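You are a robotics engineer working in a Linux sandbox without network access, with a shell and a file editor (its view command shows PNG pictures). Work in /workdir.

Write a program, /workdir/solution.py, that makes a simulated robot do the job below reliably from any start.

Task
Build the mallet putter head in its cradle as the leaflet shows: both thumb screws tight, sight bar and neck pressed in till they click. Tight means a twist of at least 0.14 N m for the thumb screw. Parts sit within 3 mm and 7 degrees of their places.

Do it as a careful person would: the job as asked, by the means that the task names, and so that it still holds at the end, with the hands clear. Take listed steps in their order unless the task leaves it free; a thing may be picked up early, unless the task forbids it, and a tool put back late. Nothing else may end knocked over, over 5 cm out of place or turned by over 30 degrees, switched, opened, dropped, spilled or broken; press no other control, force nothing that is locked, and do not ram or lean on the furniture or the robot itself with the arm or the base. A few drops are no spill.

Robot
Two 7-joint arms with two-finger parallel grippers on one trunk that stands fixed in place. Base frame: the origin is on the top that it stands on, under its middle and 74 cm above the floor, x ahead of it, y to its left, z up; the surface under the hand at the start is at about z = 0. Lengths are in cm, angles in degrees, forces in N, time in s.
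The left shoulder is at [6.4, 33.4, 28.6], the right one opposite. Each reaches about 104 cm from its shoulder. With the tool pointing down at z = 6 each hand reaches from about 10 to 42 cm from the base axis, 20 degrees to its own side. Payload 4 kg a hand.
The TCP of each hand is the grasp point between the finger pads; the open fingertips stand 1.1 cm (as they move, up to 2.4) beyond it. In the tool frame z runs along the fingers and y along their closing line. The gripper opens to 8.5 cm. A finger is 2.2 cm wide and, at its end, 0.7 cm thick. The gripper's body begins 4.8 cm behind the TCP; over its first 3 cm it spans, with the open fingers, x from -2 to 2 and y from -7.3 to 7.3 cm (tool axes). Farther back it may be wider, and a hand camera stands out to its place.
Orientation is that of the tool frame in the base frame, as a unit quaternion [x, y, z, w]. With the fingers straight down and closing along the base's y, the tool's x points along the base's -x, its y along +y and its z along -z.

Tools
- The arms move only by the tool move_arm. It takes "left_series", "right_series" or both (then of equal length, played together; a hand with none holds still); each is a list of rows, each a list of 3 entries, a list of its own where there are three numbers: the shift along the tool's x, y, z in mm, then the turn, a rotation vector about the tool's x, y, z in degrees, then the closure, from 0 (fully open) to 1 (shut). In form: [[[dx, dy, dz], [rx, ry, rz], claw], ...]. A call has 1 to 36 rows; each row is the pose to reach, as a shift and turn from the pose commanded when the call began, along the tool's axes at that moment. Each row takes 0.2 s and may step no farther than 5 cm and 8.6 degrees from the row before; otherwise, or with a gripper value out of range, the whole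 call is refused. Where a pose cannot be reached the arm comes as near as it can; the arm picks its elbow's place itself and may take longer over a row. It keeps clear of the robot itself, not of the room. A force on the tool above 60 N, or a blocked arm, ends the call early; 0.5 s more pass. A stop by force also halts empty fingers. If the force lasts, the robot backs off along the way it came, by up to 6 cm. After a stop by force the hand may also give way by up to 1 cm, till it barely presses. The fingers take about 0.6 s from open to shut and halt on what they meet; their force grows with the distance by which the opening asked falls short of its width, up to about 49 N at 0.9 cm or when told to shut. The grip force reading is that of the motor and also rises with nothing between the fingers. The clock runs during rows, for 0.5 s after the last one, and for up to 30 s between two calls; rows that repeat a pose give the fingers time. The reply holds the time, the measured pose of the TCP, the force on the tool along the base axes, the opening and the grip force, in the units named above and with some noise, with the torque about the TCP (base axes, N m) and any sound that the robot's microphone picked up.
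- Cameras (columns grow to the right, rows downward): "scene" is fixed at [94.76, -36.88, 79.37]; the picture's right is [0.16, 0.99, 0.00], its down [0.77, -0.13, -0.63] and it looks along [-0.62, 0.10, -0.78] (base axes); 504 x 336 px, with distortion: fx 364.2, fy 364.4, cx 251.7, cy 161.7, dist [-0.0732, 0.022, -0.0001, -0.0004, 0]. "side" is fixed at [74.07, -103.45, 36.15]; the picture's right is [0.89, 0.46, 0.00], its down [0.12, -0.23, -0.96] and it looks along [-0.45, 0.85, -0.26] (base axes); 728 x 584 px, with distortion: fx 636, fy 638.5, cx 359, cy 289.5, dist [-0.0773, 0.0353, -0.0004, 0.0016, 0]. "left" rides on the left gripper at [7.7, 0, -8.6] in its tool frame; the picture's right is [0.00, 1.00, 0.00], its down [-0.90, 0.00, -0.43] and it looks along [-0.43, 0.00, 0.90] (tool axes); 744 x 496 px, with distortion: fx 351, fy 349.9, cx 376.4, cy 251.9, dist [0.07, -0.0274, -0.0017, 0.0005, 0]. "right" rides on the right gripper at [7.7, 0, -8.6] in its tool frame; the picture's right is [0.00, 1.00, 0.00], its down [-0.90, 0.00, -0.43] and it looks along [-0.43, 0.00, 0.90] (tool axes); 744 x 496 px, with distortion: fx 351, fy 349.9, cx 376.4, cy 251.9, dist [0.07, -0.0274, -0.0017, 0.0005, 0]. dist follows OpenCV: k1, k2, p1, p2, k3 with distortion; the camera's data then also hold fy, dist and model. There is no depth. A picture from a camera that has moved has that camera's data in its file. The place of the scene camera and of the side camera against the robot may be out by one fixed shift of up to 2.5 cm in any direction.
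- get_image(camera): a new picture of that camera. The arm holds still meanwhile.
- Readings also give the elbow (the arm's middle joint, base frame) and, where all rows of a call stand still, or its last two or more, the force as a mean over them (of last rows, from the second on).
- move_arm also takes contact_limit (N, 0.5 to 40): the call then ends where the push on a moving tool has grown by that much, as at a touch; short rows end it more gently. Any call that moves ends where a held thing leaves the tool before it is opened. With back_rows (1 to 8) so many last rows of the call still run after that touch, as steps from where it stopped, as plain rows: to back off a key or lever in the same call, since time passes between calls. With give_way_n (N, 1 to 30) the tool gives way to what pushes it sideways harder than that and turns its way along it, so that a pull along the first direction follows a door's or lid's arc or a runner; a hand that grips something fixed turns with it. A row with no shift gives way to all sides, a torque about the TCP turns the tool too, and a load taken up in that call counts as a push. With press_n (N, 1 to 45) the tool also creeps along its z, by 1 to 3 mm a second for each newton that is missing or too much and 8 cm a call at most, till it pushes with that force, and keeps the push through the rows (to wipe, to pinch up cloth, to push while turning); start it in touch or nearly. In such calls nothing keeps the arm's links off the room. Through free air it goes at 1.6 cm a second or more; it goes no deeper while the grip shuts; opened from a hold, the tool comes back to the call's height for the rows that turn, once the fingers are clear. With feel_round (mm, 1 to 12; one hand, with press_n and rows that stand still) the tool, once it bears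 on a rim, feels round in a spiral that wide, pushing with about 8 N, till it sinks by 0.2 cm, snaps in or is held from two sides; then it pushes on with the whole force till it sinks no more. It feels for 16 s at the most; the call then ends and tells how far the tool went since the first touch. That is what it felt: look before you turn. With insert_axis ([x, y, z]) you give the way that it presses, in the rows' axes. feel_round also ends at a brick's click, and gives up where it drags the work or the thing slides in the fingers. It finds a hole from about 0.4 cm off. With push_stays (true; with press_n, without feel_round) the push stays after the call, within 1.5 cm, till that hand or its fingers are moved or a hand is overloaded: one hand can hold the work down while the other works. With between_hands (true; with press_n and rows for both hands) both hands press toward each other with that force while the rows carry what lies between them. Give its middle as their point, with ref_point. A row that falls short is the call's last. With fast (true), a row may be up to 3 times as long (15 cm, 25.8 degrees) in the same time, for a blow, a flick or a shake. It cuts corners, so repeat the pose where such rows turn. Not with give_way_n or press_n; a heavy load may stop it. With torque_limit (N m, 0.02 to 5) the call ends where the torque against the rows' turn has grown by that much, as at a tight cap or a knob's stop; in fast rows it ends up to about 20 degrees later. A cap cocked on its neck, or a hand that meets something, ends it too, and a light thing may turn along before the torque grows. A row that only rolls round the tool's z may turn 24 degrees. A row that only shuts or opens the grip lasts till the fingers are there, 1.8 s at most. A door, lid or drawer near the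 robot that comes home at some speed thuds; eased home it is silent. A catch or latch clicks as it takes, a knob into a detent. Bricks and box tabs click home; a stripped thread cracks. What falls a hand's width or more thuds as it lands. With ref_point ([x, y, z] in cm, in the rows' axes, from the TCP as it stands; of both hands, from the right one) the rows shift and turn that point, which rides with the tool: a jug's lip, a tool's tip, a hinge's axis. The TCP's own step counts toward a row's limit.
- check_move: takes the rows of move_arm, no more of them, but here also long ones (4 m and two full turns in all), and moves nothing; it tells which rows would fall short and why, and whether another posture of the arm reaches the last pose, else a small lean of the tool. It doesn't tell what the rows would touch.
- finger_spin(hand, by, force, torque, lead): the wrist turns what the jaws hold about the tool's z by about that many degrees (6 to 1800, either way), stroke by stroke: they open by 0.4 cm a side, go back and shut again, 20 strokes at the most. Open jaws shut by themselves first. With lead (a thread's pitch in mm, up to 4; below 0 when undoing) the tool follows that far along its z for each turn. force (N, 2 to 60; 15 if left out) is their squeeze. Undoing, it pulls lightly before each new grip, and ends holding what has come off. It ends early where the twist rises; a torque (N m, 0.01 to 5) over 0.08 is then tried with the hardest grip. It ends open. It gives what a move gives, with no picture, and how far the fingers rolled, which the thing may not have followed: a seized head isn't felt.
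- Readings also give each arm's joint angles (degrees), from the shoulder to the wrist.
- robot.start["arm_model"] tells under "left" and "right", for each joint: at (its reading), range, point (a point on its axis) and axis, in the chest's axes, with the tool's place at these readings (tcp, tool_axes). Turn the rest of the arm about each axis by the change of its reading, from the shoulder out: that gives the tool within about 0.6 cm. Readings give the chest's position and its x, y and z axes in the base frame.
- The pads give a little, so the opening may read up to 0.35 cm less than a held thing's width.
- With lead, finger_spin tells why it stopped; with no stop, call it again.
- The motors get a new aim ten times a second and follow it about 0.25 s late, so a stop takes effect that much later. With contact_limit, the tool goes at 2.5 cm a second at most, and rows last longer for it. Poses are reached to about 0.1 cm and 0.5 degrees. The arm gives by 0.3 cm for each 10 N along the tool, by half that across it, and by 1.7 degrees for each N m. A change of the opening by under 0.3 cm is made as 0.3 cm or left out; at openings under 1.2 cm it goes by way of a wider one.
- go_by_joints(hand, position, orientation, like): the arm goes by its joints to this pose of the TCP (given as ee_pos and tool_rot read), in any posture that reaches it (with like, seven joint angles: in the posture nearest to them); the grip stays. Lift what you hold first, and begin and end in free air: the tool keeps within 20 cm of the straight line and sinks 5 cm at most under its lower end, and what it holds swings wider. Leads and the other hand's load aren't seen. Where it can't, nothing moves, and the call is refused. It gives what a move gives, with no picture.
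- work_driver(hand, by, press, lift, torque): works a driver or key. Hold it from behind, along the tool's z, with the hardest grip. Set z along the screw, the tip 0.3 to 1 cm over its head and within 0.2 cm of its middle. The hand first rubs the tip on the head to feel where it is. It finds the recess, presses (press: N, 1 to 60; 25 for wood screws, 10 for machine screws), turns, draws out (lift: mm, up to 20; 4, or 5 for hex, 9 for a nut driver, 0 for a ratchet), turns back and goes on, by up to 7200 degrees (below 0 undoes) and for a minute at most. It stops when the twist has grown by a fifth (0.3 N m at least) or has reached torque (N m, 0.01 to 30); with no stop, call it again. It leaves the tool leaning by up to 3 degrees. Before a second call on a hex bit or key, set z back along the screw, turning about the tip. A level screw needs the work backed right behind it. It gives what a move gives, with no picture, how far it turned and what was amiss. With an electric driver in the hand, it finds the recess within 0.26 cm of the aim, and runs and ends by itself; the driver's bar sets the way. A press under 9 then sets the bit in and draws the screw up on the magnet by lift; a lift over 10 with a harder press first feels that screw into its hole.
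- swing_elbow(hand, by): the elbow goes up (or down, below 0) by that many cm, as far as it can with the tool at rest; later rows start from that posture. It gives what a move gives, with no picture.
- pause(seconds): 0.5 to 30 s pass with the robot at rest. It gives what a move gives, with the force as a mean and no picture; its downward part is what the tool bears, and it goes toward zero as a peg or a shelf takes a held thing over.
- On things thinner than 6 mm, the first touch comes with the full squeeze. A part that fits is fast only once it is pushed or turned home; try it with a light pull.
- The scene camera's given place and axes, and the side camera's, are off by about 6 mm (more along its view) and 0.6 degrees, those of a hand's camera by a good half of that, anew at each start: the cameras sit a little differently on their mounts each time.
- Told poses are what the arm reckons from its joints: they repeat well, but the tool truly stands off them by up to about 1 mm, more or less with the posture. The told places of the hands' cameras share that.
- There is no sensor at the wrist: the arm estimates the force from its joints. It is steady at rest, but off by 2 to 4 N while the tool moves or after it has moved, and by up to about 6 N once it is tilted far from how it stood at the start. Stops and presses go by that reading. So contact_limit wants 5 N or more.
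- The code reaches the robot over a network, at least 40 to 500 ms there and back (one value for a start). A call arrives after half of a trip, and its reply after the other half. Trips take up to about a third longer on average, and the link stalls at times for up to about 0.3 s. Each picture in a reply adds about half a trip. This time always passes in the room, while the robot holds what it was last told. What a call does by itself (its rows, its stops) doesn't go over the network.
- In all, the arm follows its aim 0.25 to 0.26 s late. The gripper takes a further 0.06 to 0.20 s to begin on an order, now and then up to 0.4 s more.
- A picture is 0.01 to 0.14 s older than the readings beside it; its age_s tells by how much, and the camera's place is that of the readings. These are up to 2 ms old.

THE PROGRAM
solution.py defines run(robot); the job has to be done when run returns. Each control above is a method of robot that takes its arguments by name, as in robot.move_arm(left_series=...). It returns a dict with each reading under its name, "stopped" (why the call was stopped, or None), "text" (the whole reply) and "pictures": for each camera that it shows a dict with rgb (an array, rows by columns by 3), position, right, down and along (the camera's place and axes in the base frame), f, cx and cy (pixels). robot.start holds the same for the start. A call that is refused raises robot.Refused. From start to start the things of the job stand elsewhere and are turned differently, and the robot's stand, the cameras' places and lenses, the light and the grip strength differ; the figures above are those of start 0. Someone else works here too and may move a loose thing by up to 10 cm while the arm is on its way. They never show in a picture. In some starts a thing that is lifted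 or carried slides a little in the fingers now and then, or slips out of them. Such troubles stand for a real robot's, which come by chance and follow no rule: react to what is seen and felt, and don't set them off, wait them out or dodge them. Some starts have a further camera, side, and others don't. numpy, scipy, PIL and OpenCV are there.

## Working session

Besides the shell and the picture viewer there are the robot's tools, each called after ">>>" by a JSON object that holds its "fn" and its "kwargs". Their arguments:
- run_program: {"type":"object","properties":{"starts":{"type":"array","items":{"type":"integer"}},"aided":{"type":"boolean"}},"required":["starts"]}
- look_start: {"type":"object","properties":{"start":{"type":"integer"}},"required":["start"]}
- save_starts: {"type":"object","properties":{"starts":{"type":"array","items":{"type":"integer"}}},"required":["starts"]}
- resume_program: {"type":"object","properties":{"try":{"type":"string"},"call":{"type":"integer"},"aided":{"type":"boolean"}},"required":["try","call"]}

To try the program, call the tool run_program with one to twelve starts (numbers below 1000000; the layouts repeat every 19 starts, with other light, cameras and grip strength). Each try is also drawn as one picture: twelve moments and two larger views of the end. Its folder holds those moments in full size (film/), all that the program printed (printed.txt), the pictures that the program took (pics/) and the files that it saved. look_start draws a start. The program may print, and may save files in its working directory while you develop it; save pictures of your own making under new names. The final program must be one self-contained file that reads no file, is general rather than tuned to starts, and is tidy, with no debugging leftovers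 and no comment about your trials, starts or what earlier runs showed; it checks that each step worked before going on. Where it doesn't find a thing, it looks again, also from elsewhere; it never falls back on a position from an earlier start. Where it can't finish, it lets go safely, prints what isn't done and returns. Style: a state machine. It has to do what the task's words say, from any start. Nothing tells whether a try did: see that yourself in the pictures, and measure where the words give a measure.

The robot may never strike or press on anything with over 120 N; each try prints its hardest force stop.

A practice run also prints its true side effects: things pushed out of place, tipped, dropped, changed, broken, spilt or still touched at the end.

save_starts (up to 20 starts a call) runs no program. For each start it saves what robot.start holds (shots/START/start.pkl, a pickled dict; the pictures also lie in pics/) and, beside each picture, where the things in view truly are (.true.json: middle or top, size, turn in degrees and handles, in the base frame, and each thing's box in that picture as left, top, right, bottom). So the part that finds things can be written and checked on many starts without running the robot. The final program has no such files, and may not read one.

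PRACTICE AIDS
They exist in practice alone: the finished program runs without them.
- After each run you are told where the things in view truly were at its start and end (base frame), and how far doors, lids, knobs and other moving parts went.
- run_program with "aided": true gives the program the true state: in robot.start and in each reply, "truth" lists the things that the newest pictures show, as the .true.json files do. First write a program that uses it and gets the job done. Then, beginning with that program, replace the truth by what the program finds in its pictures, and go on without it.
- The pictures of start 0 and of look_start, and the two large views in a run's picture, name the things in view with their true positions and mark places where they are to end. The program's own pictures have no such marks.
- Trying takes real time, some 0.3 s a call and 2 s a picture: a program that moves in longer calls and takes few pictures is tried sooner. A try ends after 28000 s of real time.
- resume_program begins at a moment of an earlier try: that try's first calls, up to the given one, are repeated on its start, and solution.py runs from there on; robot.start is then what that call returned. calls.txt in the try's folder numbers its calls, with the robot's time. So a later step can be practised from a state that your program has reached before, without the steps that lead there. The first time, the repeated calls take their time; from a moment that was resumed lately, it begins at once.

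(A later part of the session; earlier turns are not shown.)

```bash
cd /workdir; cat src/50_arm.py src/55_scene.py src/65_rig.py
```

```text
# ------------------------------------------------------------------------------------------------
# Arms
# ------------------------------------------------------------------------------------------------

ROW_SHIFT, ROW_TURN = 4.2, 7.6


def line(start, goal, step=ROW_SHIFT):
    """Poses from start (left out) straight to goal, a row apart."""
    distance, angle = difference(start, goal)
    count = int(max(distance / step, angle / ROW_TURN)) + 1
    return [between(start, goal, k / count) for k in range(1, count + 1)]


def raised(pose, by):
    return shift(z=by) @ pose


class Chain:
    """The kinematics of an arm."""

    def __init__(self, start, side):
        model = start["arm_model"][side]
        chest = pose_of(np.array(start["chest axes"], float).T, start["chest position"])
        self.at, self.range = np.array(model["at"], float), np.array(model["range"], float)
        self.tool = chest @ pose_of(Rotation.from_matrix(np.array(model["tool_axes"]).T).as_matrix(),
                                    model["tcp"])
        points, axes = apply(chest, model["point"]), unit(np.array(model["axis"]) @ chest[:3, :3].T)
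        self.base = np.array([points[0, 0], points[0, 1], 0.0])
        self.shoulder = np.array([points[0, 0], points[0, 1], points[1, 2]])
        self.lines = np.stack([np.c_[points, np.ones(7)], np.c_[axes, np.zeros(7)]], -1)
        self.twists = np.zeros((7, 4, 4))
        self.twists[:, :3, :3] = cross(np.eye(3)[None], axes[:, None])
        self.twists[:, :3, 3] = cross(points, axes)
        self.squares = self.twists @ self.twists

    def forward(self, joints):
        """The pose of the tool, and a point and the axis of each joint."""
        angles = np.radians(joints - self.at)[:, None, None]
        frames = np.eye(4) + np.sin(angles) * self.twists + (1 - np.cos(angles)) * self.squares
        for k in range(1, 7):
            frames[k] = frames[k - 1] @ frames[k]
        lines = frames @ self.lines
        return frames[6] @ self.tool, lines[:, :3, 0], lines[:, :3, 1]

    def follow(self, joints, poses):
        """The joint angles along the poses, each reached by the least motion, as the arm does it.
        None if a pose is out of reach or a joint comes near its limit."""
        margin = np.array([5, 5, 5, 2.5, 6, 4, 6])
        low = np.minimum(self.range[:, 0] + margin, joints - 0.3)
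        high = np.maximum(self.range[:, 1] - margin, joints + 0.3)
        track = []
        tool, points, axes = self.forward(joints)
        for pose in poses:
            for _ in range(12):
                error = np.concatenate([
                    pose[:3, 3] - tool[:3, 3],
                    30 * np.radians(rotation_vector(pose[:3, :3] @ tool[:3, :3].T))])
                if error @ error < 0.02:
                    break
                slopes = np.concatenate([cross(axes, tool[:3, 3] - points), 30 * axes], 1)
                step = np.degrees(slopes @ np.linalg.solve(slopes.T @ slopes + np.eye(6), error))
                joints = joints + step * min(1, 10 / np.abs(step).max())
                tool, points, axes = self.forward(joints)
            else:
                return None
            if (joints < low).any() or (joints > high).any():
                return None
            track.append(joints)
        return track

    def link_balls(self, joints):
        """Balls that cover the base and the upper arm (the first 13), and the forearm."""
        points = self.forward(joints)[1]
        stations = ((self.base, self.shoulder, (4.9, 4.9, 4.9, 5.0, 5.6, 6.6)),
                    (self.shoulder, points[3], (7.2, 6.6, 5.6, 5.2, 5.2, 5.8, 6.6)),
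                    (points[3], points[5], (6.6, 5.6, 5.0, 4.6, 4.8, 5.2)))
        return np.vstack([np.c_[np.linspace(a, b, len(radii)), radii] for a, b, radii in stations])

    def to_polar(self, tool):
        """Radius and azimuth of the wrist, height of the TCP, the tool's lean (two) and roll."""
        x, y, _ = apply(tool, (0, 0, -WRIST)) - self.base
        azimuth = np.degrees(np.arctan2(y, x))
        local = turn(z=-azimuth) @ tool
        plumb = swung(local, 2, -UP)
        lean = rotation_vector(local[:3, :3] @ plumb[:3, :3].T)
        return np.array([np.hypot(x, y), azimuth, tool[2, 3], lean[0], lean[1], yaw_of(plumb)])

    def from_polar(self, polar):
        radius, azimuth, height, lean_x, lean_y, roll = polar
        tool = (shift(*self.base) @ turn(z=azimuth) @ shift(radius) @ turn(lean_x, lean_y)
                @ turn(z=roll) @ turn(x=180) @ shift(z=WRIST))
        tool[2, 3] = height
        return tool

    def sweep(self, start, goal, winding=0, bow=0.0):
        """Poses from start to goal round the arm's base, bowed in or out on the way."""
        start = self.to_polar(start)
        change = self.to_polar(goal) - start + (0, 0, 0, 0, 0, winding)

        def at(share):
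            bowed = bow * np.sin(np.pi * share)
            return self.from_polar(start + share * change + (bowed, 0, 0, 0, 0, 0))

        marks = [at(k / 8) for k in range(9)]
        rates = np.array([difference(a, b) for a, b in zip(marks, marks[1:])])
        count = int(8 * (rates / (ROW_SHIFT, ROW_TURN)).max()) + 1
        return [at(k / count) for k in range(1, count)] + [goal]

    def strain(self, tools):
        """How awkward tool poses are with the elbow up; inf where they are out of reach."""
        offset = tools[:, :3, 3] - WRIST * tools[:, :3, 2] - self.shoulder
        span = np.linalg.norm(offset, axis=1)
        along = offset / span[:, None]
        above = unit(UP - along * along[:, 2:])
        cosine = np.clip((31.4 ** 2 + span ** 2 - 42.1 ** 2) / (2 * 31.4 * span), -1, 1)[:, None]
        forearm = cosine * along - np.sqrt(1 - cosine ** 2) * above
        bend = np.degrees(np.arccos(np.clip((forearm * tools[:, :3, 2]).sum(1), -1, 1)))
        inwards = -(unit(offset[:, :2]) * unit(tools[:, :2, 0])).sum(1)
        strain = (np.clip(31 - span, 0, None) / 4 + np.clip(span - 65, 0, None) / 5
                  + np.clip(bend - 95, 0, None) / 10 + 3 * np.clip(inwards - 0.6, 0, None))
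        return np.where((span > 25.3) & (span < 72.3) & (bend < 113), strain, np.inf)


class Arm:
    """An arm with its hand and camera.  Both arms share the newest readings and the sounds heard."""

    def __init__(self, robot, side, readings, sounds):
        self.robot, self.side, self.readings, self.sounds = robot, side, readings, sounds
        self.chain, self.lens = Chain(robot.start, side), Lens()
        self.asked = FULL_OPENING
        self.parked, self.parking, self.parked_balls = False, None, None
        self.open_views = []

    def read(self, name):
        return np.array(self.readings[self.side + "_" + name], float)

    @property
    def tool(self):
        return pose_of(Rotation.from_quat(self.read("tool_rot")).as_matrix(), self.read("ee_pos"))

    @property
    def joints(self):
        return self.read("joint angles")

    @property
    def opening(self):
        return float(np.clip(self.read("opening"), 0, FULL_OPENING))

    def balls(self, joints=None):
        """Balls that cover the arm and its hand, as it stands or at other joint angles."""
        joints = self.joints if joints is None else joints
        hand = carried(self.chain.forward(joints)[0], hand_balls(FULL_OPENING))[0]
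        return np.vstack([self.chain.link_balls(joints), hand[hand[:, 3] > 0]])

    def call(self, control, **arguments):
        try:
            reply = getattr(self.robot, control)(**arguments)
        except self.robot.Refused as refusal:
            return {"stopped": f"refused: {refusal}", "text": ""}
        self.readings.update(reply)
        if reply.get("heard"):
            self.sounds.append(str(reply["heard"]))
        return reply

    def rows(self, poses):
        back, claw = inverse(self.tool), float(1 - self.asked / FULL_OPENING)
        return [[(10 * step[:3, 3]).tolist(), rotation_vector(step[:3, :3]).tolist(), claw]
                for step in (back @ pose for pose in poses)]

    def move(self, poses, checked=False, **options):
        """Runs through the poses; gives why the arm stopped early, or None."""
        poses = list(poses)
        while poses:
            start = self.tool
            poses[:1] = line(start, poses[0], 4.9)
            count = next((k for k, pose in enumerate(poses)
                          if k == 36 or difference(start, pose)[1] > 125), len(poses))
            if checked and not self.can_reach(poses[:count]):
                return "out of reach"
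            series = {self.side + "_series": self.rows(poses[:count])}
            stopped = self.call("move_arm", **series, **options)["stopped"]
            if stopped:
                return stopped
            poses = poses[count:]
        return None

    def settle(self, pose, tolerance=0.02):
        """Takes out what is left between the measured pose and the wanted one."""
        for _ in range(3):
            distance, angle = difference(self.tool, pose)
            if distance < tolerance and angle < 10 * tolerance:
                break
            self.move([pose])

    def set_opening(self, opening):
        self.asked = float(np.clip(opening, 0, FULL_OPENING))
        self.move([self.tool])

    def raise_elbow(self):
        """Swings the elbow back over the line from the shoulder to the wrist, if it has strayed."""
        points = self.chain.forward(self.joints)[1] - self.chain.shoulder
        if abs(points[3] @ unit(cross(UP, points[5]))) > 9:
            self.call("swing_elbow", hand=self.side, by=30)

    def can_reach(self, poses):
        """Asks the robot, which also knows how near it may come to itself."""
        return "fall short" not in self.call("check_move", **{self.side + "_series": self.rows(poses)})["text"]

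    def view(self, picture, other):
        blinds = np.vstack([self.chain.link_balls(self.joints)[:13], other.balls()])
        return View(picture, self.lens, self.tool, self.opening, blinds)

    def look(self, other):
        return self.view(self.robot.get_image(camera=self.side)["pictures"][self.side], other)


# ------------------------------------------------------------------------------------------------
# Keeping clear of things
# ------------------------------------------------------------------------------------------------

# The heights to which a way rises at its start (None: only as it goes) and its end, and its bow.
ROUTE_SHAPES = ((0, 0, 0), (0, 0, -10), (11, 11, 0), (0, 0, 8), (None, 0, 8), (11, 11, -14), (31, 31, 0),
                (31, 31, -15))


def ball_gap(balls, others):
    """The least gap between balls (pose, ball, 4) and others (the same, or one set for all)."""
    others = others.reshape((-1,) + others.shape[-2:])
    squares = ((balls[..., :3] ** 2).sum(-1)[:, :, None] + (others[..., :3] ** 2).sum(-1)[:, None]
               - 2 * balls[..., :3] @ others[..., :3].transpose(0, 2, 1))
    gaps = np.sqrt(np.maximum(squares, 0)) - balls[:, :, None, 3] - others[:, None, :, 3]
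    return gaps.min((1, 2))


class Router:
    """Finds ways for an arm while the other one stands still."""

    def __init__(self, scene, arm, other_balls):
        self.scene, self.chain, self.other_balls = scene, arm.chain, other_balls

    def gaps(self, track, poses, balls, ignore):
        """At each pose, the gap round the hand (given as balls) and the gap round the arm."""
        hand = carried(poses, balls)
        links = np.array([self.chain.link_balls(joints) for joints in track])
        arm = np.min([self.scene.gap(links[:, 7:], ignore),
                      ball_gap(np.concatenate([hand, links[:, 6:]], 1), self.other_balls) - 0.5,
                      ball_gap(hand, links[:, :13])], axis=0)
        return self.scene.gap(hand, ignore), arm

    def straight(self, joints, poses, ignore=()):
        """The joint angles at the end of a short way close to the work, or None."""
        track = self.chain.follow(joints, poses)
        if track is None or self.gaps(track, poses, HAND_BALLS, ignore)[1].min() < 0:
            return None
        return track[-1]

    def route(self, joints, start, goal, balls, ignore=(), floor=0.0):
        """A way through free air and the joint angles at its end, or None.  The balls cover the
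        hand and its load; between the ends they keep above the floor."""
        lows = [(lambda at: (at[0, :, 2] - at[0, :, 3]).min())(carried(pose, balls))
                for pose in (start, goal)]
        roll = self.chain.to_polar(goal)[5] - self.chain.to_polar(start)[5]
        windings = [0] if abs(roll) < 100 else [0, -360 * np.sign(roll)]
        for (*heights, bow), winding in itertools.product(ROUTE_SHAPES, windings):
            top, end = (pose if height is None else raised(pose, max(max(height, floor) - low, 0))
                        for pose, low, height in zip((start, goal), lows, heights))
            poses = line(start, top) + self.chain.sweep(top, end, winding, bow) + line(end, goal)
            poses = [b for a, b in zip([start] + poses, poses) if not np.allclose(a, b)] or [goal]
            hand = self.scene.gap(carried([start] + poses, balls), ignore)
            if hand[1:].min() < min(1.0, self.scene.margin, hand[0] - 0.1, max(hand[-1] - 0.1, 0.2)):
                continue
            track = self.chain.follow(joints, poses)
            if track is not None:
                arm = self.gaps([joints] + track, [start] + poses, balls, ignore)[1]
                if arm[1:].min() >= min(0.0, arm[0] - 0.1) and arm[-1] >= 0:
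                    return poses, track[-1]
        return None


# ------------------------------------------------------------------------------------------------
# Both arms in the scene
# ------------------------------------------------------------------------------------------------

SURVEY_HEIGHT = 31.0
NEAR, WIDE, FAR = 20.0, 25.0, 38.0


class Rig:
    """Moves the arms through free air, one at a time, and looks about with their cameras."""

    def __init__(self, robot, scene):
        readings = dict(robot.start)
        self.scene, self.eyes, self.sounds = scene, [], []
        self.arms = [Arm(robot, side, readings, self.sounds) for side in ("left", "right")]
        scene.bases = [arm.chain.base for arm in self.arms]

    def other(self, arm):
        return self.arms[arm is self.arms[0]]

    def look(self, arm):
        """A picture from where the hand is.  The first few with open jaws calibrate the lens."""
        view = arm.look(self.other(arm))
        if arm.opening > FULL_OPENING - 0.05 and len(arm.open_views) < 6:
            arm.open_views.append(view)
            calibrate_by_pads(arm.open_views)
        return view

    def travel(self, arm, goal, balls=None, ignore=(), floor=TRAVEL_HEIGHT):
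        """Goes through free air to the goal; tells whether it got there."""
        balls = hand_balls(round(max(arm.opening, arm.asked), 1)) if balls is None else balls
        router = Router(self.scene, arm, self.other(arm).balls())
        way = router.route(arm.joints, arm.tool, goal, balls, ignore, floor)
        if way is None:
            return False
        arm.parked = False
        if arm.move(way[0], checked=True):
            return False
        distance, angle = difference(arm.tool, goal)
        return distance < 1.0 and angle < 3

    def rise(self, arm):
        arm.move(line(arm.tool, raised(arm.tool, max(SURVEY_HEIGHT - arm.tool[2, 3], 0.1))))

    def choose_parking(self, arm):
        """A pose out of the other arm's way that the room allows."""
        outward, balls = 1 if arm.side == "left" else -1, hand_balls(FULL_OPENING)
        router = Router(self.scene, arm, self.other(arm).balls())
        for azimuth in (35, 15, 0, -12, -25):
            pose = arm.chain.from_polar((28, outward * azimuth, SURVEY_HEIGHT, 0, 0, 0))
            way = router.route(arm.joints, arm.tool, pose, balls)
            if way and self.scene.gap(carried(pose, balls))[0] > 1:
                arm.parking, arm.parked_balls = pose, arm.balls(way[1])
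                return
        arm.parking, arm.parked_balls = arm.tool, arm.balls()

    def park(self, arm):
        if arm.parked:
            return
        if not self.travel(arm, arm.parking, floor=12):
            self.rise(arm)
            arm.raise_elbow()
            self.travel(arm, arm.parking, floor=12)
        arm.raise_elbow()
        arm.parked, arm.parked_balls = True, arm.balls()

    def send(self, choices, opening):
        """Brings a hand to one of the choices (cost, arm, pose), the cheapest that can be reached,
        with the other arm parked.  Gives that choice, or None."""
        for choice in sorted(choices, key=lambda choice: choice[0] + 0.5 * choice[1].parked):
            _, arm, pose = choice
            router = Router(self.scene, arm, self.other(arm).parked_balls)
            if router.route(arm.joints, arm.tool, pose, hand_balls(opening), (), TRAVEL_HEIGHT):
                self.park(self.other(arm))
                arm.asked = opening
                if self.travel(arm, pose):
                    arm.raise_elbow()
                    return choice
        return None

    def look_at(self, point, distance, arm=None, like=None):
        """A picture of the point from a new side, by that arm if it can; or None."""
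        choice = self.send([
            (cost + 3 * (arm not in (None, each)), each, tool) for each in self.arms
            for cost, tool in viewpoints(self.scene, each, point, distance,
                                         each.tool if like is None else like, self.eyes)], FULL_OPENING)
        if choice is None:
            return None
        view = self.look(choice[1])
        self.eyes.append(view.eye)
        return view

    def widest_opening(self, tool, width):
        """How far the jaws can open round a part at this pose, and on the way to and from it."""
        poses = [tool] + line(tool, hover_of(tool), 1.0)
        for slack in (MOST_SLACK, 1.6, 1.3, 1.0):
            if self.scene.gap(carried(poses, hand_balls(round(width + slack, 1)))).min() > 0.07:
                return width + slack
        return width + LEAST_SLACK
```

```bash
cd /workdir; cat src/60_plan.py; cat dev/hook.py dev/stress.py; cat dev/v1.py
```

```text
# ------------------------------------------------------------------------------------------------
# Planning grips and transfers
# ------------------------------------------------------------------------------------------------

FINGER_MARGIN = 0.12
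DROP = 0.3
LEAST_SLACK, MOST_SLACK = 0.8, 2.0
STEEPEST = 67.0
TRAVEL_HEIGHT = 5.0
STOP_COST = 3.0
DRAG_LENGTH = 4.0


class Grip:
    """The pose of the tool in the frame of a part that it holds."""

    def __init__(self, pose, width, cost):
        self.pose, self.width, self.cost = pose, width, cost


@functools.lru_cache(maxsize=None)
def grips_of(kind):
    """For each pinch and slant, the grips that hold best and keep the fingers off the floor as the
    part is taken in any one way of lying and is set down in any other, or into its seat."""
    rests = [rest[2] for rest in kind.rests]
    floors = rests + [np.array([0, 0, 1, -kind.sink])]
    floors += [rest + (0, 0, 0, DROP - 0.01) for rest in rests[:kind.stands] if len(rests) > 1]
    sides, depths = np.array(list(itertools.product(np.linspace(-0.9, 0.9, 19),
                                                    np.linspace(-0.2, 1.3, 31)))).T

    def inside(points):
        """How far points lie within the outline of the pads, for each place of these."""
        return np.minimum(1.1 - np.abs(points[:, 0] - sides[:, None]), depths[:, None] - points[:, 2])

    grips = []
    for pinch, slant in itertools.product(kind.pinches, range(-180, 180, 15)):
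        aim = pinch.frame @ DOWN @ turn(y=slant)
        facing = [k for k, floor in enumerate(floors) if abs(floor[:3] @ aim[:3, 1]) < 0.1
                  and angle_between(floor[:3], -aim[:3, 2]) < STEEPEST]
        if not facing:
            continue
        patch = np.array(list(itertools.product(np.linspace(-1, 1, 9), [0], np.linspace(-1, 1, 15))))
        cover = inside(apply(inverse(aim) @ pinch.frame, patch * (pinch.patch[0], 0, pinch.patch[1])))
        costs = pinch.cost + 3 * (1 - np.clip(cover / 0.4, 0, 1).mean(1)) + 0.15 * np.abs(sides) + 0.1 * depths
        edges = apply(inverse(aim), kind.solid.edges()[0][:, 0])
        beside = edges[np.abs(np.abs(edges[:, 1]) - pinch.width / 2 - 0.4) < 0.32]
        usable = (cover.max(1) > 0.2) & (inside(beside).max(1, initial=-1) < -0.04)
        tools = np.array([aim @ shift(side, 0, depth - tip_reach(pinch.width))
                          for side, depth in zip(sides, depths)])
        shut, ajar = (carried(tools, hand_balls(pinch.width + slack)) for slack in (0.12, LEAST_SLACK))
        for balls, margin in ((shut, 0.02), (ajar, 0.1)):
            gaps = kind.solid.distance(balls[usable, :, :3]) - balls[usable, :, 3]
            usable[usable] = gaps.min(1) > margin
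        above = {k: usable & ((shut[..., :3] @ floors[k][:3] + floors[k][3] - shut[..., 3]).min(1) > FINGER_MARGIN)
                 for k in facing}
        best = {np.argmin(np.where(above[a] & above[b], costs, np.inf))
                for a, b in itertools.product(facing, facing) if a <= len(rests) and (above[a] & above[b]).any()}
        grips += [Grip(tools[k] @ turn(z=flip), pinch.width, costs[k]) for k in best for flip in (0, 180)]
    return grips


def drop_for(tools, width):
    """How far hands at these poses have to rise for their fingers to keep off the mat."""
    balls = carried(tools, hand_balls(width))
    return np.maximum(FINGER_MARGIN - (balls[..., 2] - balls[..., 3]).min(1), 0)


def unlikeness(these, those):
    """For each pair of poses, from 0 where they are turned alike to 4 where half a turn apart."""
    return 3 - np.einsum("aij,bij->ab", these[:, :3, :3], those[:, :3, :3])


def hover_of(tool):
    return raised(tool @ shift(z=-3), 3)


def lift_of(scene, tool, width):
    """Where a hand goes first with what it has taken: up, and away from an arm's base close by."""
    balls = hand_balls(width)
    fingers = apply(tool, balls[balls[:, 3] == 0, :3])
    base = min(scene.bases, key=lambda base: np.linalg.norm(base - tool[:3, 3]))
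    missing = BASE_CLEARANCE + 0.3 - np.linalg.norm((fingers - base)[:, :2], axis=1).min()
    return shift(*max(missing, 0) * unit((tool[:3, 3] - base)[:2]), 3) @ tool


class Stand:
    """A pose at which a part is taken or left.  rim: the height of the surface that it sinks into
    there, or is set on.  tools (spin, grip): the poses of a hand that holds it there.
    costs (arm, spin, grip): how much each of these is to be avoided.  landing: the same for a hand
    that brings the part, which may let go of it just over the mat."""

    def __init__(self, pose, rim, tools, costs):
        self.pose, self.rim, self.tools, self.costs = pose, rim, tools, costs
        self.landing = self

    def rule_out(self, arm, tool, angle=10):
        turned = 3 - np.einsum("sgij,ij->sg", self.tools[..., :3, :3], tool[:3, :3])
        near = np.linalg.norm(self.tools[..., :3, 3] - tool[:3, 3], axis=-1) < 1.5
        self.costs[arm][near & (turned < np.radians(angle) ** 2)] = np.inf


class Transfer:
    """One carrying of a thing by an arm, from one pose of the tool to another.  The goal is the
    thing's pose at its end."""

    def __init__(self, arm, thing, grip, pick, place, goal, rim):
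        self.arm, self.thing, self.grip = arm, thing, grip
        self.pick, self.place, self.goal, self.rim = pick, place, goal, rim
        self.to_seat = self.back = False

    def turn_back(self):
        self.place, self.goal = self.pick, self.pick @ inverse(self.grip.pose)
        self.rim -= self.depth()
        self.to_seat, self.back = False, True

    def balls(self):
        """What the hand and its load take up."""
        load = carried(inverse(self.grip.pose), self.thing.kind.balls)[0]
        return np.vstack([hand_balls(self.grip.width), load])

    def depth(self):
        """How far the thing sinks in at its goal."""
        return self.rim - apply(self.goal, self.thing.solid.corners)[:, 2].min()

    def above_goal(self):
        return raised(self.place, self.depth() + (3.0 if self.thing.kind in CARRIERS else 2.0))


class Planner:
    """Plans the moving of one thing, with the arm that is not at work taken as parked."""

    def __init__(self, scene, arms, thing, banned=(), ignore=()):
        """banned: arms and poses with which a hold has failed."""
        self.scene, self.arms, self.thing, self.banned = scene, arms, thing, banned
        self.ignore, self.grips = [thing, *ignore], grips_of(thing.kind)
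        self.routers = [Router(scene, arm, other.parked_balls) for arm, other in zip(arms, arms[::-1])]
        self.bases = np.vstack([arm.parked_balls[:6] for arm in arms])
        self.reached, self.carries = {}, {}

    def stand(self, pose, rim=0.0, care=1.0, drop=0.0):
        """care: how much a leaning hand is to be avoided there.  drop: how far the part may fall."""
        kind = self.thing.kind
        if kind.round and 20 < tilt_of(pose) < 160:
            pose = pose @ turn(z=np.degrees(np.arctan2(pose[2, 1], pose[2, 0])))
        tools = (pose @ kind.spins)[:, None] @ np.array([grip.pose for grip in self.grips])
        leans, slopes = lean_of(tools), np.abs(tools[..., 2, 1])
        costs = np.where((leans < STEEPEST) & (slopes < (0.2 if kind.round else 0.6)),
                         care * ((leans / 45) ** 2 + leans / 60), np.inf)
        strains = np.array([arm.chain.strain(tools.reshape(-1, 4, 4)).reshape(costs.shape)
                            for arm in self.arms])
        costs[np.isinf(strains.min(0))] = np.inf
        for width in {grip.width for grip in self.grips}:
            chosen = np.isfinite(costs) & [grip.width == width for grip in self.grips]
            if drop and chosen.any():
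                falls = np.minimum(drop_for(tools[chosen], width), drop)
                tools[chosen, 2, 3] += falls
                costs[chosen] += falls
            for slack, lift in ((0.0, 0.0), (LEAST_SLACK, 0.0), (1.5, 0.5)):
                chosen &= np.isfinite(costs)
                if chosen.any():
                    balls = carried(shift(z=lift) @ tools[chosen], hand_balls(width + slack))
                    gaps = self.scene.gap(balls, self.ignore)
                    if lift:
                        crowding = np.clip(3.5 - ball_gap(balls, self.bases), 0, None)
                        costs[chosen] += 2 * np.clip(0.6 - gaps, 0, 1) + crowding
                    else:
                        costs[chosen] += np.where(gaps > 0.03, 0, np.inf)
        stand = Stand(pose, rim, tools, costs + strains)
        for arm, tool in self.banned:
            stand.rule_out(self.arms.index(arm), tool, 20)
        return stand

    def free_spots(self):
        """Places on the bare mat with room for the thing and the hand, and their costs."""
        scene, thing = self.scene, self.thing
        room = scene.room(thing) - np.hypot(*thing.kind.size[:2]) / 2
        reach, home, way = ([np.linalg.norm(TABLE - point[:2], axis=-1) for point in points] for points in (
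            [arm.chain.base for arm in self.arms], [scene.first(CRADLE).centre], [thing.centre]))
        costs = (0.4 * np.clip(5 - room, 0, None) + 0.01 * (home[0] + way[0])
                 + 0.02 * np.abs(np.array(reach) - 40).min(0))
        costs[(room < 1.5) | (np.min(reach, axis=0) < 20) | (scene.depth(lifted(TABLE, 0.0)) > 14)] = np.inf
        spots = []
        while len(spots) < 10 and np.isfinite(costs.min()):
            best = np.unravel_index(np.argmin(costs), costs.shape)
            spots.append((costs[best], TABLE[best]))
            costs[np.linalg.norm(TABLE - TABLE[best], axis=-1) < 9] = np.inf
        return spots

    def stops(self):
        """Stands at which the thing can be left for a new grip."""
        kind, stands = self.thing.kind, []
        present = max(range(len(kind.rests)), key=lambda k: kind.rests[k][2, :3] @ self.thing.pose[2, :3])
        for cost, spot in self.free_spots():
            for rest in (kind.rests[k] for k in sorted({*range(kind.stands), present})):
                for yaw in kind.yaws(rest, 45):
                    stands.append(self.stand(flat(*spot, 0, yaw) @ rest))
                    stands[-1].landing = self.stand(stands[-1].pose, drop=DROP)
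                    stands[-1].landing.costs += STOP_COST + cost
        block = self.scene.first(BLOCK)
        for berth in NECK_BERTHS if block and kind is NECK else ():
            stands.append(self.stand(block.pose @ berth, block.pose[2, 3] + 1.4))
            stands[-1].landing = self.stand(stands[-1].pose, stands[-1].rim)
            stands[-1].landing.costs += STOP_COST
        return [stand for stand in stands if np.isfinite(stand.costs).any()]

    def can_enter(self, tool, grip, slack):
        """Whether jaws that are so much wider than the thing get round it, and off it again."""
        balls = carried(line(hover_of(tool), tool, 1.0), hand_balls(grip.width + slack))
        own = self.thing.solid.distance(apply(grip.pose @ inverse(tool), balls[..., :3])) - balls[..., 3]
        return min(self.scene.gap(balls, self.ignore).min(), own.min()) > 0.03 * slack / LEAST_SLACK

    def reach(self, a, tool, grip):
        """The joint angles with which the empty hand gets to a hold and lifts from it, or None."""
        key = a, grip, tool.round(3).tobytes()
        if key not in self.reached:
            arm, router, ajar = self.arms[a], self.routers[a], hand_balls(grip.width + LEAST_SLACK)
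            way = (any(self.can_enter(tool, grip, slack) for slack in (LEAST_SLACK, MOST_SLACK))
                   and router.route(arm.joints, arm.tool, hover_of(tool), ajar, self.ignore, TRAVEL_HEIGHT))
            ending = line(hover_of(tool), tool, 2.0) + [lift_of(self.scene, tool, grip.width)]
            self.reached[key] = router.straight(way[1], ending, self.ignore) if way else None
        return self.reached[key]

    def can_carry(self, a, transfer):
        key = a, transfer.pick.round(3).tobytes(), transfer.place.round(3).tobytes()
        if key not in self.carries:
            router, joints = self.routers[a], self.reach(a, transfer.pick, transfer.grip)
            way = router.route(joints, lift_of(self.scene, transfer.pick, transfer.grip.width),
                               transfer.above_goal(), transfer.balls(), self.ignore, TRAVEL_HEIGHT)
            ending = [transfer.place] + line(transfer.place, hover_of(transfer.place), 2.0)
            self.carries[key] = bool(way) and router.straight(way[1], ending, self.ignore) is not None
        return self.carries[key]

    def link(self, source, target, a, g):
        """The transfer between two stands by that arm and grip.  If it does not work out, the
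        costs of the stands are raised, and it gives None."""
        picks, places = source.tools[:, g], target.tools[:, g]
        costs = source.costs[a, :, g, None] + target.costs[a, :, g] + 0.1 * unlikeness(picks, places)
        i, j = np.unravel_index(np.argmin(costs), costs.shape)
        for stand, tool in ((source, picks[i]), (target, places[j])):
            if self.reach(a, tool, self.grips[g]) is None:
                stand.rule_out(a, tool)
                return None
        transfer = Transfer(self.arms[a], self.thing, self.grips[g], picks[i], places[j],
                            target.pose @ self.thing.kind.spins[j], target.rim)
        if self.can_carry(a, transfer):
            return transfer
        source.costs[a, i, g] += 0.3
        target.costs[a, j, g] += 2.0
        return None

    def search(self, stands, endings, limit):
        """The transfers of the cheapest chain from the first stand on that stands the test.
        endings: what it costs to end at each stand."""
        efforts = np.add.outer([0.4 * arm.parked for arm in self.arms], [grip.cost + 0.01 for grip in self.grips])
        for _ in range(200):
            picks = np.array([stand.costs.min(1) + efforts for stand in stands], np.float32)
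            links = picks[:, None] + np.array([stand.landing.costs.min(1) for stand in stands], np.float32)
            costs, before = dijkstra(links.min((2, 3)), indices=0, return_predecessors=True)
            chain = [np.argmin(costs + endings)]
            if not (costs + endings)[chain[0]] < limit:
                break
            self.cost = (costs + endings)[chain[0]]
            while chain[0]:
                chain.insert(0, before[chain[0]])
            transfers = [self.link(stands[s], stands[t].landing,
                                   *np.unravel_index(np.argmin(links[s, t]), efforts.shape))
                         for s, t in zip(chain, chain[1:])]
            if all(transfers):
                return transfers
        return []

    def plan(self, seat=None, rim=0.0):
        """The transfers that bring the thing to its seat, or with no seat out of the way."""
        stands = [self.stand(self.thing.pose)]
        if np.isinf(stands[0].costs).all():
            return []
        if seat is None:
            stands += [stand for stand in self.stops() if difference(stand.pose, self.thing.pose)[0] > 5]
            usual = self.thing.kind.rests[0][2, :3]
            endings = [np.inf] + [angle_between(stand.pose[2, :3], usual) / 30 for stand in stands[1:]]
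            return self.search(stands, endings, np.inf)
        stands.append(self.stand(seat, rim, 2.0))
        transfers = self.search(stands, [np.inf, 0], STOP_COST + 2.5)
        if not transfers:
            stands += self.stops()
            transfers = self.search(stands, [np.inf, 0] + [np.inf] * (len(stands) - 2), 40)
        if transfers:
            transfers[-1].to_seat = True
        return transfers


def way_out(scene, thing):
    """The shift along the table that gives a hemmed-in thing the most room."""
    points = apply(thing.pose, thing.kind.balls[:, :3])
    bumpers = lifted(lifted(points[:, :2], points[:, 2].min() + 3.1), 3.0)

    def room(pull):
        balls = carried([shift(*share * pull) for share in (0.25, 0.5, 1)], bumpers).reshape(-1, 1, 4)
        return (np.minimum(scene.gap(balls, [thing]), 0).mean()
                - 0.003 * np.linalg.norm(thing.centre + pull - scene.first(CRADLE).centre))

    return shift(*max((turn(z=way)[:3, 0] * DRAG_LENGTH for way in range(0, 360, 20)), key=room))


def touches(scene, thing, pull):
    """Tool poses at which the tips of the shut jaws rest on the thing's top, with room for the pull."""
    offsets = thing.solid.radius * np.array(list(itertools.product(np.linspace(-1, 1, 25), repeat=2)))
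    heights = thing.height(thing.centre[:2] + offsets)
    best = np.argmax(heights - 0.1 * np.linalg.norm(offsets, axis=1))
    top, shut, tools = np.r_[thing.centre[:2] + offsets[best], heights[best]], hand_balls(0.0), []
    for yaw, lean in itertools.product(range(0, 360, 20), range(-40, 41, 20)):
        tool = shift(*top) @ turn(z=yaw) @ turn(y=lean) @ DOWN @ shift(0.9 * np.sign(lean), 0, -tip_reach(0))
        if scene.gap(carried([tool, pull @ tool, hover_of(pull @ tool)], shut), [thing]).min() > 0.1:
            tools.append(tool)
    return np.reshape(tools, (-1, 4, 4))


def viewpoints(scene, arm, point, distance, like, eyes):
    """Costs and tool poses from which the arm's camera sees the point well, the handiest first.
    like: a pose to keep near.  eyes: places from which it has been looked at already."""
    aim = DOWN @ shift(*-apply(MOUNT, distance * unit((0, -0.06, 1))))
    leans = [(0, 0)] + list(itertools.product((18, 33), range(0, 360, 45)))
    tools = np.array([shift(*point) @ turn(z=way) @ turn(y=lean) @ turn(z=yaw - way) @ aim
                      for lean, way in leans for yaw in range(0, 360, 20)])
    costs = arm.chain.strain(tools) + lean_of(tools) / 12 + 0.15 * unlikeness(like[None], tools)[0]
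    for eye in eyes:
        costs += 3 * np.exp(-(((tools @ MOUNT)[:, :3, 3] - eye) ** 2).sum(1) / (0.5 * distance) ** 2)
    costs[scene.gap(carried(tools, hand_balls(FULL_OPENING))) < 1.5] = np.inf
    return [(costs[k], tools[k]) for k in np.argsort(costs)[:25] if np.isfinite(costs[k])]


# ---- dev hook: logs every call ----
import pickle as _pk, time as _tm, traceback as _tb, os as _os
_T = []
def _P(p): return '[%.2f %.2f %.2f|y%.1f t%.1f]' % (*p[:3, 3], yaw_of(p), tilt_of(p))
def _D(a, b):
    d = inverse(a) @ b; return '(%+.2f %+.2f %+.2f|%+.1f %+.1f %+.1f)' % (*d[:3, 3], *rotation_vector(d[:3, :3]))
def _note(*a): _T.append(' '.join(str(x) for x in a))
class Spy:
    def __init__(s, robot):
        s._r = robot; s.start = robot.start; s.Refused = robot.Refused; s.log = []; s.t0 = _tm.time(); s.wall = 0.
    def __getattr__(s, name):
        def f(**kw):
            t = _tm.time()
            try: r = getattr(s._r, name)(**kw)
            except s.Refused as e: _note('   REFUSED', name, str(e)[:300]); raise
            s.wall += _tm.time() - t
            e = dict(r)
            if e.get('pictures'): e['pictures'] = {k: {**p, 'rgb': p.get('png') or cv2.imencode('.png', np.asarray(p['rgb']))[1].tobytes()} for k, p in e['pictures'].items()}
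            s.log.append((name, kw, e)); h = 'left' if 'left_series' in kw or 'left' in (kw.get('hand'), kw.get('camera')) else 'right'
            extra = [l for l in r.get('text', '').split('\n') if l and not l.startswith(('left', 'right', 'time', 'chest'))]
            opts = {k: v for k, v in kw.items() if 'series' not in k and k != 'insert_axis'}
            if name == 'get_image': _note('   #%d pic' % len(s.log))
            elif name == 'check_move':
                if 'fall short' in r['text']: _note('   #%d check' % len(s.log), r['text'][:300])
            elif opts or extra or r.get('stopped'):
                _note('   #%d' % len(s.log), name, opts, 'z%.2f' % r[h + '_ee_pos'][2], 'F', r[h + '_force'], 'o', r[h + '_opening'], 'STOP' if r.get('stopped') else '', ' '.join(extra)[:420])
            return r
        return f
    def dump(s):
        st = dict(s.start); st['pictures'] = {k: {**p, 'rgb': cv2.imencode('.png', np.asarray(p['rgb']))[1].tobytes()} for k, p in st['pictures'].items()}
        if not _os.environ.get('REPLAY'):
            blob = _pk.dumps([('start', {}, st)] + s.log); open('trace.txt', 'w').write('\n'.join(_T) + '\n')
            for k in range(0, len(blob), 25000000): open('log.pk' + ('.%02d' % (k // 25000000)), 'wb').write(blob[k:k + 25000000])
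        print('calls', len(s.log), 'real %.0f s, of which robot %.0f s' % (_tm.time() - s.t0, s.wall))
_fit = fit_edges
def fit_edges(things, views, spread, reaches, others=(), axes=np.eye(3), lens=None):
    before = things[0].pose if things else None
    r = _fit(things, views, spread, reaches, others, axes, lens)
    import sys; who = sys._getframe(1).f_code.co_name; who2 = sys._getframe(2).f_code.co_name
    if things and (who == 'anchor' or who2 == 'draw_out' or who2 in ('approach', '__init__')):
        A = pose_of(axes, things[0].centre); B = before @ inverse(things[0].pose) @ A
        _note('   fit', who, things[0].kind.name, '%.2f' % r.mean(), _D(B, A))
    return r
_measure = Search.measure
def _meas(self, pose, spread, error):
    t = _measure(self, pose, spread, error)
    if error == 0.2: _note('   seat', t.kind.name, '%.2f/%.2f' % (t.edges, t.colour), _D(pose, t.pose))
    return t
Search.measure = _meas
_hsup = Hold.support; _HF = []
def _hs(self, *a): t = _hsup(self, *a); _HF.append(t); return t
Hold.support = _hs
_bears = View.bears_out
def _bo(self, *a): r = _bears(self, *a); _note('   bears %.2f' % r); return r
View.bears_out = _bo
_follow = Hold.follow
def _fol(self, view, k):
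    b = self.pose; del _HF[:]; _follow(self, view, k)
    _note('   follow n%d firm %.1f slid %.1f' % (len(self.imprint.points), _HF[-2], _HF[-1]), _D(np.eye(4), inverse(self.pads) @ self.pose @ inverse(b) @ self.pads))
Hold.follow = _fol
_plan = Planner.plan; _COST = [0]
def _pl(self, *a): r = _plan(self, *a); _COST[0] = '%.1f n%d' % (self.cost, len(r)) if r else '-'; return r
Planner.plan = _pl
def _traced(state):
    if state.__name__ in ('survey', 'finish', 'give_up'): return state
    def f():
        try: return state()
        except Exception as e:
            if type(e).__name__ != 'End': _note('FAULT', _tb.format_exc()[-1200:])
            raise
    f.__name__ = state.__name__; return f
def _jobrun(job):
    state = job.survey; _print = print; said = []
    def _say(*a):
        _note('>>', *a)
        if not str(a[0]).startswith('Done'): said.append(' '.join(a))
    globals()['print'] = _say
    try:
        while state:
            name = state.__name__; _note(name.upper(), 't=%.0f' % job.rig.arms[0].readings['time']); state = job.advance(_traced(state))
            if name in ('inspect', 'locate', 'search'):
                for th in job.scene.things if name == 'inspect' else [job.part] if name == 'locate' else []: _note('   ', th.kind.name, _P(th.pose), '%.2f/%.2f s%.0f' % (th.edges, th.colour, th.scale), 'LOOSE' if th.spread is LOOSE else '')
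                if job.scene.missing(): _note('    missing', [k.name for k in job.scene.missing()])
            if name == 'plan' and job.transfer:
                tr = job.transfer; _note('    %s w%.1f seat=%s cost %s pick' % (tr.arm.side, tr.grip.width, tr.to_seat, _COST[0]), tr.arm.chain.to_polar(tr.pick).round(), 'place', tr.arm.chain.to_polar(tr.place).round(), _P(tr.goal))
            if name == 'align': _note('    place z %.2f' % job.transfer.place[2, 3])
            if name == 'fasten' and job.target is not None: _note('    target z %.2f' % job.target[2, 3])
            if _STOP and _STOP(job, name): break
    finally:
        globals()['print'] = _print
        _print(len(said) - 1, 'setbacks:', ' | '.join(t.split(': ', 1)[-1][:60] for t in said[:-1][:6]), '\n', said[-1][:150] if said else '')
_STOP = None
Job.run = _jobrun
_run = run
def run(robot):
    spy = Spy(robot)
    try: _run(spy)
    except Exception: print(_tb.format_exc()[-900:])
    finally: spy.dump()

# ---- dev only: lets go of parts in mid-carry, to exercise the recovery ----
_carry=Job.carry; _seen=set(); _rng=[]
def carry(self):
    arm,tr=self.arm,self.transfer
    if not _rng: _rng.append(np.random.default_rng(int(np.asarray(arm.robot.start['pictures']['left']['rgb']).sum())))
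    if self.step.name not in _seen and self.holding():
        _seen.add(self.step.name)
        if _rng[0].random()<(0.7 if self.part.kind is NECK else 0.3):
            way=Router(self.scene,arm,self.rig.other(arm).balls()).route(arm.joints,arm.tool,tr.above_goal(),tr.balls(),[self.part],TRAVEL_HEIGHT)
            if way:
                arm.parked=False; arm.move(way[0][:1+int(_rng[0].random()*len(way[0]))],checked=True)
                _note('   STRESS DROP',self.part.kind.name,_P(arm.tool)); arm.set_opening(tr.grip.width+0.8); arm.move([arm.tool]*3); arm.set_opening(0.0)
    return _carry(self)
Job.carry=carry
"""python3 dev/v1.py RUN:call ... -> tmp/x.png: pictures with the hidden mask dimmed (RUN:call:x,y,z:half zooms)"""
import sys; sys.path.insert(0,'/workdir/dev')
from dv import *
ims=[]; cache={}
for a in sys.argv[1:]:
    run,call,*rest=a.split(':')
    if run not in cache: cache[run]={v.call:v for v in replay_views(run)}
    v=cache[run][int(call)]
    if rest:
        h=int(rest[1]) if len(rest)>1 else 60
        im=overlay(v,[],[float(x) for x in rest[0].split(',')],h,180/h)
    else:
        im=v.rgb.copy(); im[~v.clear]=im[~v.clear]//2+np.array([60,0,0],np.uint8); cv2.putText(im,v.name,(2,12),0,.42,(255,255,0))
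    ims.append(im)
save('tmp/x.png',ims,2 if ims[0].shape[1]>400 else 4)
```

```bash
cd /workdir; grep -n "" runs/020_start89/trace.txt | sed -n 1,400p | awk 'length<330' | grep -n -i -A60 "STRESS DROP face" | cut -c1-230 | cut -d: -f2- | head -150
```

```text
159:   STRESS DROP face insert [32.30 -19.02 9.19|y88.4 t179.8]
LOST t=313
>> face insert into its slot: the face insert slipped out of the fingers
CHOOSE t=315
SEARCH t=315
   #197 pic
CHOOSE t=316
LOCATE t=316
   #200 pic
   #205 pic
    face insert [32.24 -19.91 0.80|y80.7 t0.0] 0.37/0.67 s18 
PLAN t=329
    right w0.5 seat=True cost 1.9 n1 pick [29. 27.  5. -0. -0. 54.] place [30. 49.  5.  0.  0. 41.] [25.82 -10.04 1.17|y-89.7 t0.0]
APPROACH t=329
   #211 pic
>> face insert into its slot: the face insert does not lie as it did
LOCATE t=336
   #216 swing_elbow {'hand': 'right', 'by': 30} z11.83 F [1.3, -1.0, 0.9] o 8.52  
   #217 pic
    face insert [32.17 -19.73 0.80|y88.4 t0.0] 0.69/0.93 s18 
PLAN t=346
    right w0.5 seat=True cost 1.9 n1 pick [  29.   27.    5.    0.   -0. -119.] place [30. 49.  5.  0.  0. 41.] [25.82 -10.04 1.17|y-89.7 t0.0]
APPROACH t=346
   #223 pic
PICK t=352
   #224 move_arm {'contact_limit': 15} z6.87 F [2.2, 0.8, 1.9] o 2.44  
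   #225 move_arm {'contact_limit': 10} z4.78 F [0.2, -1.2, 2.0] o 2.44  
   #230 pic
   fit fit face insert 0.75 (+0.05 -0.01 -0.00|+0.2 -0.1 -0.6)
CARRY t=364
ALIGN t=371
   #237 pic
   follow n74 firm 11.0 slid 17.6 (-0.04 +0.00 -0.03|-0.3 -7.7 +0.2)
   fit anchor cradle 0.77 (+0.01 -0.03 +0.03|-0.0 -0.0 -0.0)
   fit anchor mallet body 0.84 (-0.01 -0.00 -0.00|-0.0 +0.0 -0.1)
    place z 5.15
LOWER t=371
   #238 move_arm {'contact_limit': 10} z7.79 F [-0.9, 1.1, 0.4] o 0.44  
   #242 move_arm {'contact_limit': 8} z6.70 F [0.1, -0.9, 1.5] o 0.44 STOP stopped in row 8 (right hand): the force on the tool changed by as much as was asked; the commanded pose now lies on the row's line, as far along a
ALIGN t=381
   #244 pic
   follow n74 firm 18.4 slid 18.5 (+0.00 +0.00 +0.00|+0.0 +0.0 +0.0)
   fit anchor cradle 0.74 (-0.04 -0.01 +0.01|+0.0 -0.0 -0.1)
   fit anchor mallet body 0.79 (-0.01 -0.02 -0.00|+0.0 +0.0 -0.1)
    place z 5.15
LOWER t=381
   #245 move_arm {'contact_limit': 10} z7.78 F [1.6, -0.5, 2.0] o 0.44  
   #249 move_arm {'contact_limit': 8} z6.66 F [1.2, -1.4, 0.6] o 0.44 STOP stopped in row 8 (right hand): the force on the tool changed by as much as was asked; the commanded pose now lies on the row's line, as far along a
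   #250 move_arm {'press_n': 12, 'feel_round': 3} z6.57 F [-1.1, -0.1, 1.8] o 0.44 STOP the right tool went since the first touch: [0.16, -0.11, -0.1] stopped in row 3 (right hand): it sank and bears again, or is held from
ALIGN t=398
   #252 pic
   follow n74 firm 18.6 slid 18.7 (+0.00 +0.00 +0.00|+0.0 +0.0 +0.0)
   fit anchor cradle 0.67 (+0.10 -0.05 -0.05|-0.0 +0.0 +0.5)
   fit anchor mallet body 0.81 (+0.00 -0.00 +0.00|-0.0 -0.0 -0.0)
    place z 5.10
LOWER t=398
   #253 move_arm {'contact_limit': 10} z7.65 F [-0.9, -2.0, 0.4] o 0.44  
   #257 move_arm {'contact_limit': 8} z6.66 F [-1.4, -0.6, 1.1] o 0.44 STOP stopped in row 9 (right hand): the force on the tool changed by as much as was asked; the commanded pose now lies on the row's line, as far along 
   #258 move_arm {'press_n': 12, 'feel_round': 3} z6.54 F [-1.2, 0.3, -0.1] o 0.48 STOP the right tool went since the first touch: [0.12, 0.09, -0.12] stopped in row 3 (right hand): it sank and bears again, or is held from
>> face insert into its slot: the face insert does not go down to its place
PUT_BACK t=416
```

```bash
cd /workdir; ls -la runs/020_start78 runs/020_start88 runs/020_start89 | head -60; cat dev/dv.py | head -60; cat dev/rp.py
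```

```text
runs/020_start78:
total 1764
drwxr-xr-x  4 agent agent    4096 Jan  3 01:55 .
drwxr-xr-x 67 agent agent    4096 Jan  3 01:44 ..
-rw-r--r--  1 agent agent    7902 Jan  1  1970 calls.txt
drwxr-xr-x  2 agent agent    4096 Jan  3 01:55 film
-rw-r--r--  1 agent agent 1645215 Jan  1  1970 film.png
drwxr-xr-x  2 agent agent    4096 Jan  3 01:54 pics
-rw-r--r--  1 agent agent       0 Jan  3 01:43 printed.txt
-rw-r--r--  1 agent agent  133439 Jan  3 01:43 solution.py

runs/020_start88:
total 1620
drwxr-xr-x  4 agent agent    4096 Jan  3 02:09 .
drwxr-xr-x 67 agent agent    4096 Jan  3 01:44 ..
-rw-r--r--  1 agent agent   12781 Jan  1  1970 calls.txt
drwxr-xr-x  2 agent agent    4096 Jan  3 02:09 film
-rw-r--r--  1 agent agent 1481847 Jan  1  1970 film.png
drwxr-xr-x  2 agent agent   12288 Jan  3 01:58 pics
-rw-r--r--  1 agent agent       0 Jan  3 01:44 printed.txt
-rw-r--r--  1 agent agent  133439 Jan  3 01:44 solution.py

runs/020_start89:
total 71280
drwxr-xr-x  4 agent agent     4096 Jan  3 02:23 .
drwxr-xr-x 67 agent agent     4096 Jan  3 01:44 ..
-rw-r--r--  1 agent agent    20922 Jan  1  1970 calls.txt
drwxr-xr-x  2 agent agent     4096 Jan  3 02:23 film
-rw-r--r--  1 agent agent  1457790 Jan  1  1970 film.png
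-rw-r--r--  1 agent agent 25000000 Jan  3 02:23 log.pk.00
-rw-r--r--  1 agent agent 25000000 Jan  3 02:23 log.pk.01
-rw-r--r--  1 agent agent 21302873 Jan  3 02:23 log.pk.02
drwxr-xr-x  2 agent agent    12288 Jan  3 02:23 pics
-rw-r--r--  1 agent agent      346 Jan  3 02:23 printed.txt
-rw-r--r--  1 agent agent   133439 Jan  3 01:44 solution.py
-rw-r--r--  1 agent agent    35640 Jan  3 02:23 trace.txt
"""dev helpers: exec the src files into this namespace"""
import glob, pickle, sys, os, json, time
for _f in sorted(glob.glob('/workdir/src/*.py')): exec(compile(open(_f).read(),_f,'exec'))
np.set_printoptions(linewidth=200,suppress=True,precision=3)
def loadview(f,lens,opening=8.5):
    d=pickle.load(open(f,'rb')); v=View(list(d['pictures'].values())[0],lens,opening); v.name=f.split('/')[-1][:-4]; return v
def overlay(v,items,centre=None,half=None,zoom=2,reach=3,marks=True,text=''):
    im=cv2.resize(v.rgb,None,fx=zoom,fy=zoom,interpolation=cv2.INTER_CUBIC)
    Z=lambda p:tuple(int(round(a)) for a in (np.array(p)+.5)*zoom-.5)
    for solid,pose in items:
        pts,px,n=v.model_edges(solid,pose)
        if len(pts)<2: continue
        off,s=v.find_edges(px,n,reach)
        for p,o,t in zip(px,off,edge_trust(s)):
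            cv2.circle(im,Z(p),1,((0,255,0) if abs(o)<.7 else (255,255,0) if abs(o)<1.4 else (255,0,0)) if t>.3 and marks else (255,0,255),-1)
    if centre is not None:
        c=Z(v.project(np.array(centre,float))); h=[int(a*zoom) for a in np.broadcast_to(half,2)]
        im=cv2.copyMakeBorder(im,h[1],h[1],h[0],h[0],cv2.BORDER_CONSTANT)
        c=np.clip(c,0,[v.rgb.shape[1]*zoom,v.rgb.shape[0]*zoom]).astype(int)
        im=im[c[1]:c[1]+2*h[1],c[0]:c[0]+2*h[0]].copy()
    cv2.putText(im,getattr(v,'name','')+' '+text,(2,12),0,.42,(255,255,0))
    return im
def save(f,ims,cols):
    h=max(i.shape[0] for i in ims); w=max(i.shape[1] for i in ims)
    W=np.zeros((h*((len(ims)+cols-1)//cols),w*cols,3),np.uint8)
    for k,i in enumerate(ims): W[(k//cols)*h:(k//cols)*h+i.shape[0],(k%cols)*w:(k%cols)*w+i.shape[1]]=i
    cv2.imwrite(f,W[...,::-1])
def P(pose): return '[%.3f %.3f %.3f | yaw %.2f tilt %.2f]'%(*pose[:3,3],yaw_of(pose),tilt_of(pose))
def L(lens): return np.r_[lens.error[:3,3],rotation_vector(lens.error[:3,:3])]
def fit_shape(make,par,free,groups,rounds=(4,3,2,2),sig=0.15):
    """groups: list of dict(pose,views,spread,lens(bool)). joint fit of shape params, poses, lenses"""
    par=dict(par); par0=dict(par)
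    for reach in rounds:
        solid=make(**par); S0,cr=solid.edges(); dS=[]
        for k in free:
            for e in (2e-4,-2e-4):
                S1,_=make(**{**par,k:par[k]+e}).edges()
                if S1.shape==S0.shape and np.abs(S1-S0)[:,0].max()<.01: break
            else: print('param',k,'changes sampling'); S1=S0
            dS.append((S1[:,0]-S0[:,0])/e)
        dS=np.array(dS); from scipy.spatial import cKDTree; tree=cKDTree(S0[:,0])
        n=len(free); N=n+12*len(groups); H=np.zeros((N,N)); b=np.zeros(N); allg=[]
        for gi,g in enumerate(groups):
            pose=g['pose']; centre=apply(pose,solid.centre)
            for v in g['views']:
                pts,px,nr=v.model_edges(solid,pose,g.get('others',()))
                if len(pts)<4: continue
                off,st=v.find_edges(px,nr,reach); idx=tree.query(pts)[1]
                world=apply(pose,pts); cam=v.pose; local=apply(inverse(cam),world)
                sl=nr*v.focal/local[:,2:]; sl=np.c_[sl,-(sl*local[:,:2]).sum(1)/local[:,2]]; push=sl@cam[:3,:3].T
                J=np.zeros((len(pts),N))
                if n: J[:,:n]=np.einsum('kij,ij->ik',dS[:,idx]@pose[:3,:3].T,push)
                J[:,n+12*gi:n+12*gi+12]=np.c_[push,np.radians(cross(world-centre,push)),-sl,-np.radians(cross(local,sl))]
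                w=edge_trust(st)/(1+(off/(.35*reach))**2)**2
                H+=J.T@(J*w[:,None]); b+=J.T@(w*off); allg.append(off[edge_trust(st)>.5])
        st=np.r_[[1/sig**2]*n,np.concatenate([1/np.r_[g['spread'],([.4]*3+[.5]*3 if g.get('lens') else [1e-6]*6)]**2 for g in groups])]
        b[:n]-=st[:n]*np.array([par[k]-par0[k] for k in free])
        for gi,g in enumerate(groups):
            i=n+12*gi
            if g.get('lens'): b[i+6:i+12]-=st[i+6:i+12]*L(g['views'][0].lens)
"""replay a logged run offline: python3 dev/rp.py RUN CALL -> job object at that call (import use)"""
import sys,os; os.environ['REPLAY']='1'; sys.path.insert(0,'/workdir/dev')
import pickle,glob,cv2,numpy as np
class End(Exception): pass
def rawlog(run): return pickle.loads(b''.join(open(f,'rb').read() for f in sorted(glob.glob(glob.glob(f'/workdir/runs/{run}*/')[0]+'log.pk*'))))
def loadlog(run):
    log=rawlog(run)
    for n,k,r in log:
        for p in (r.get('pictures') or {}).values(): p['rgb']=cv2.imdecode(np.frombuffer(p['rgb'],np.uint8),-1)
    return log
class Replay:
    class Refused(Exception): pass
    def __init__(s,log,upto): s.log=log; s.start=log[0][2]; s.i=0; s.upto=upto
    def __getattr__(s,name):
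        def f(**kw):
            s.i+=1
            if s.i>s.upto or s.i>=len(s.log): raise End()
            n,k,r=s.log[s.i]
            if n!=name: print('DIVERGED at',s.i,n,name); raise End()
            return r
        return f
def replay(run,upto,src=None):
    G={}; d=glob.glob(f'/workdir/runs/{run}*/')[0]
    src=src or (d+'solution.py' if os.path.exists(d+'solution.py') else '/workdir/solution.py')
    exec(compile(open(src).read(),src,'exec'),G)
    job=G['Job'](G['Spy'](Replay(loadlog(run),upto)))
    try: job.run()
    except End: pass
    return G,job
```

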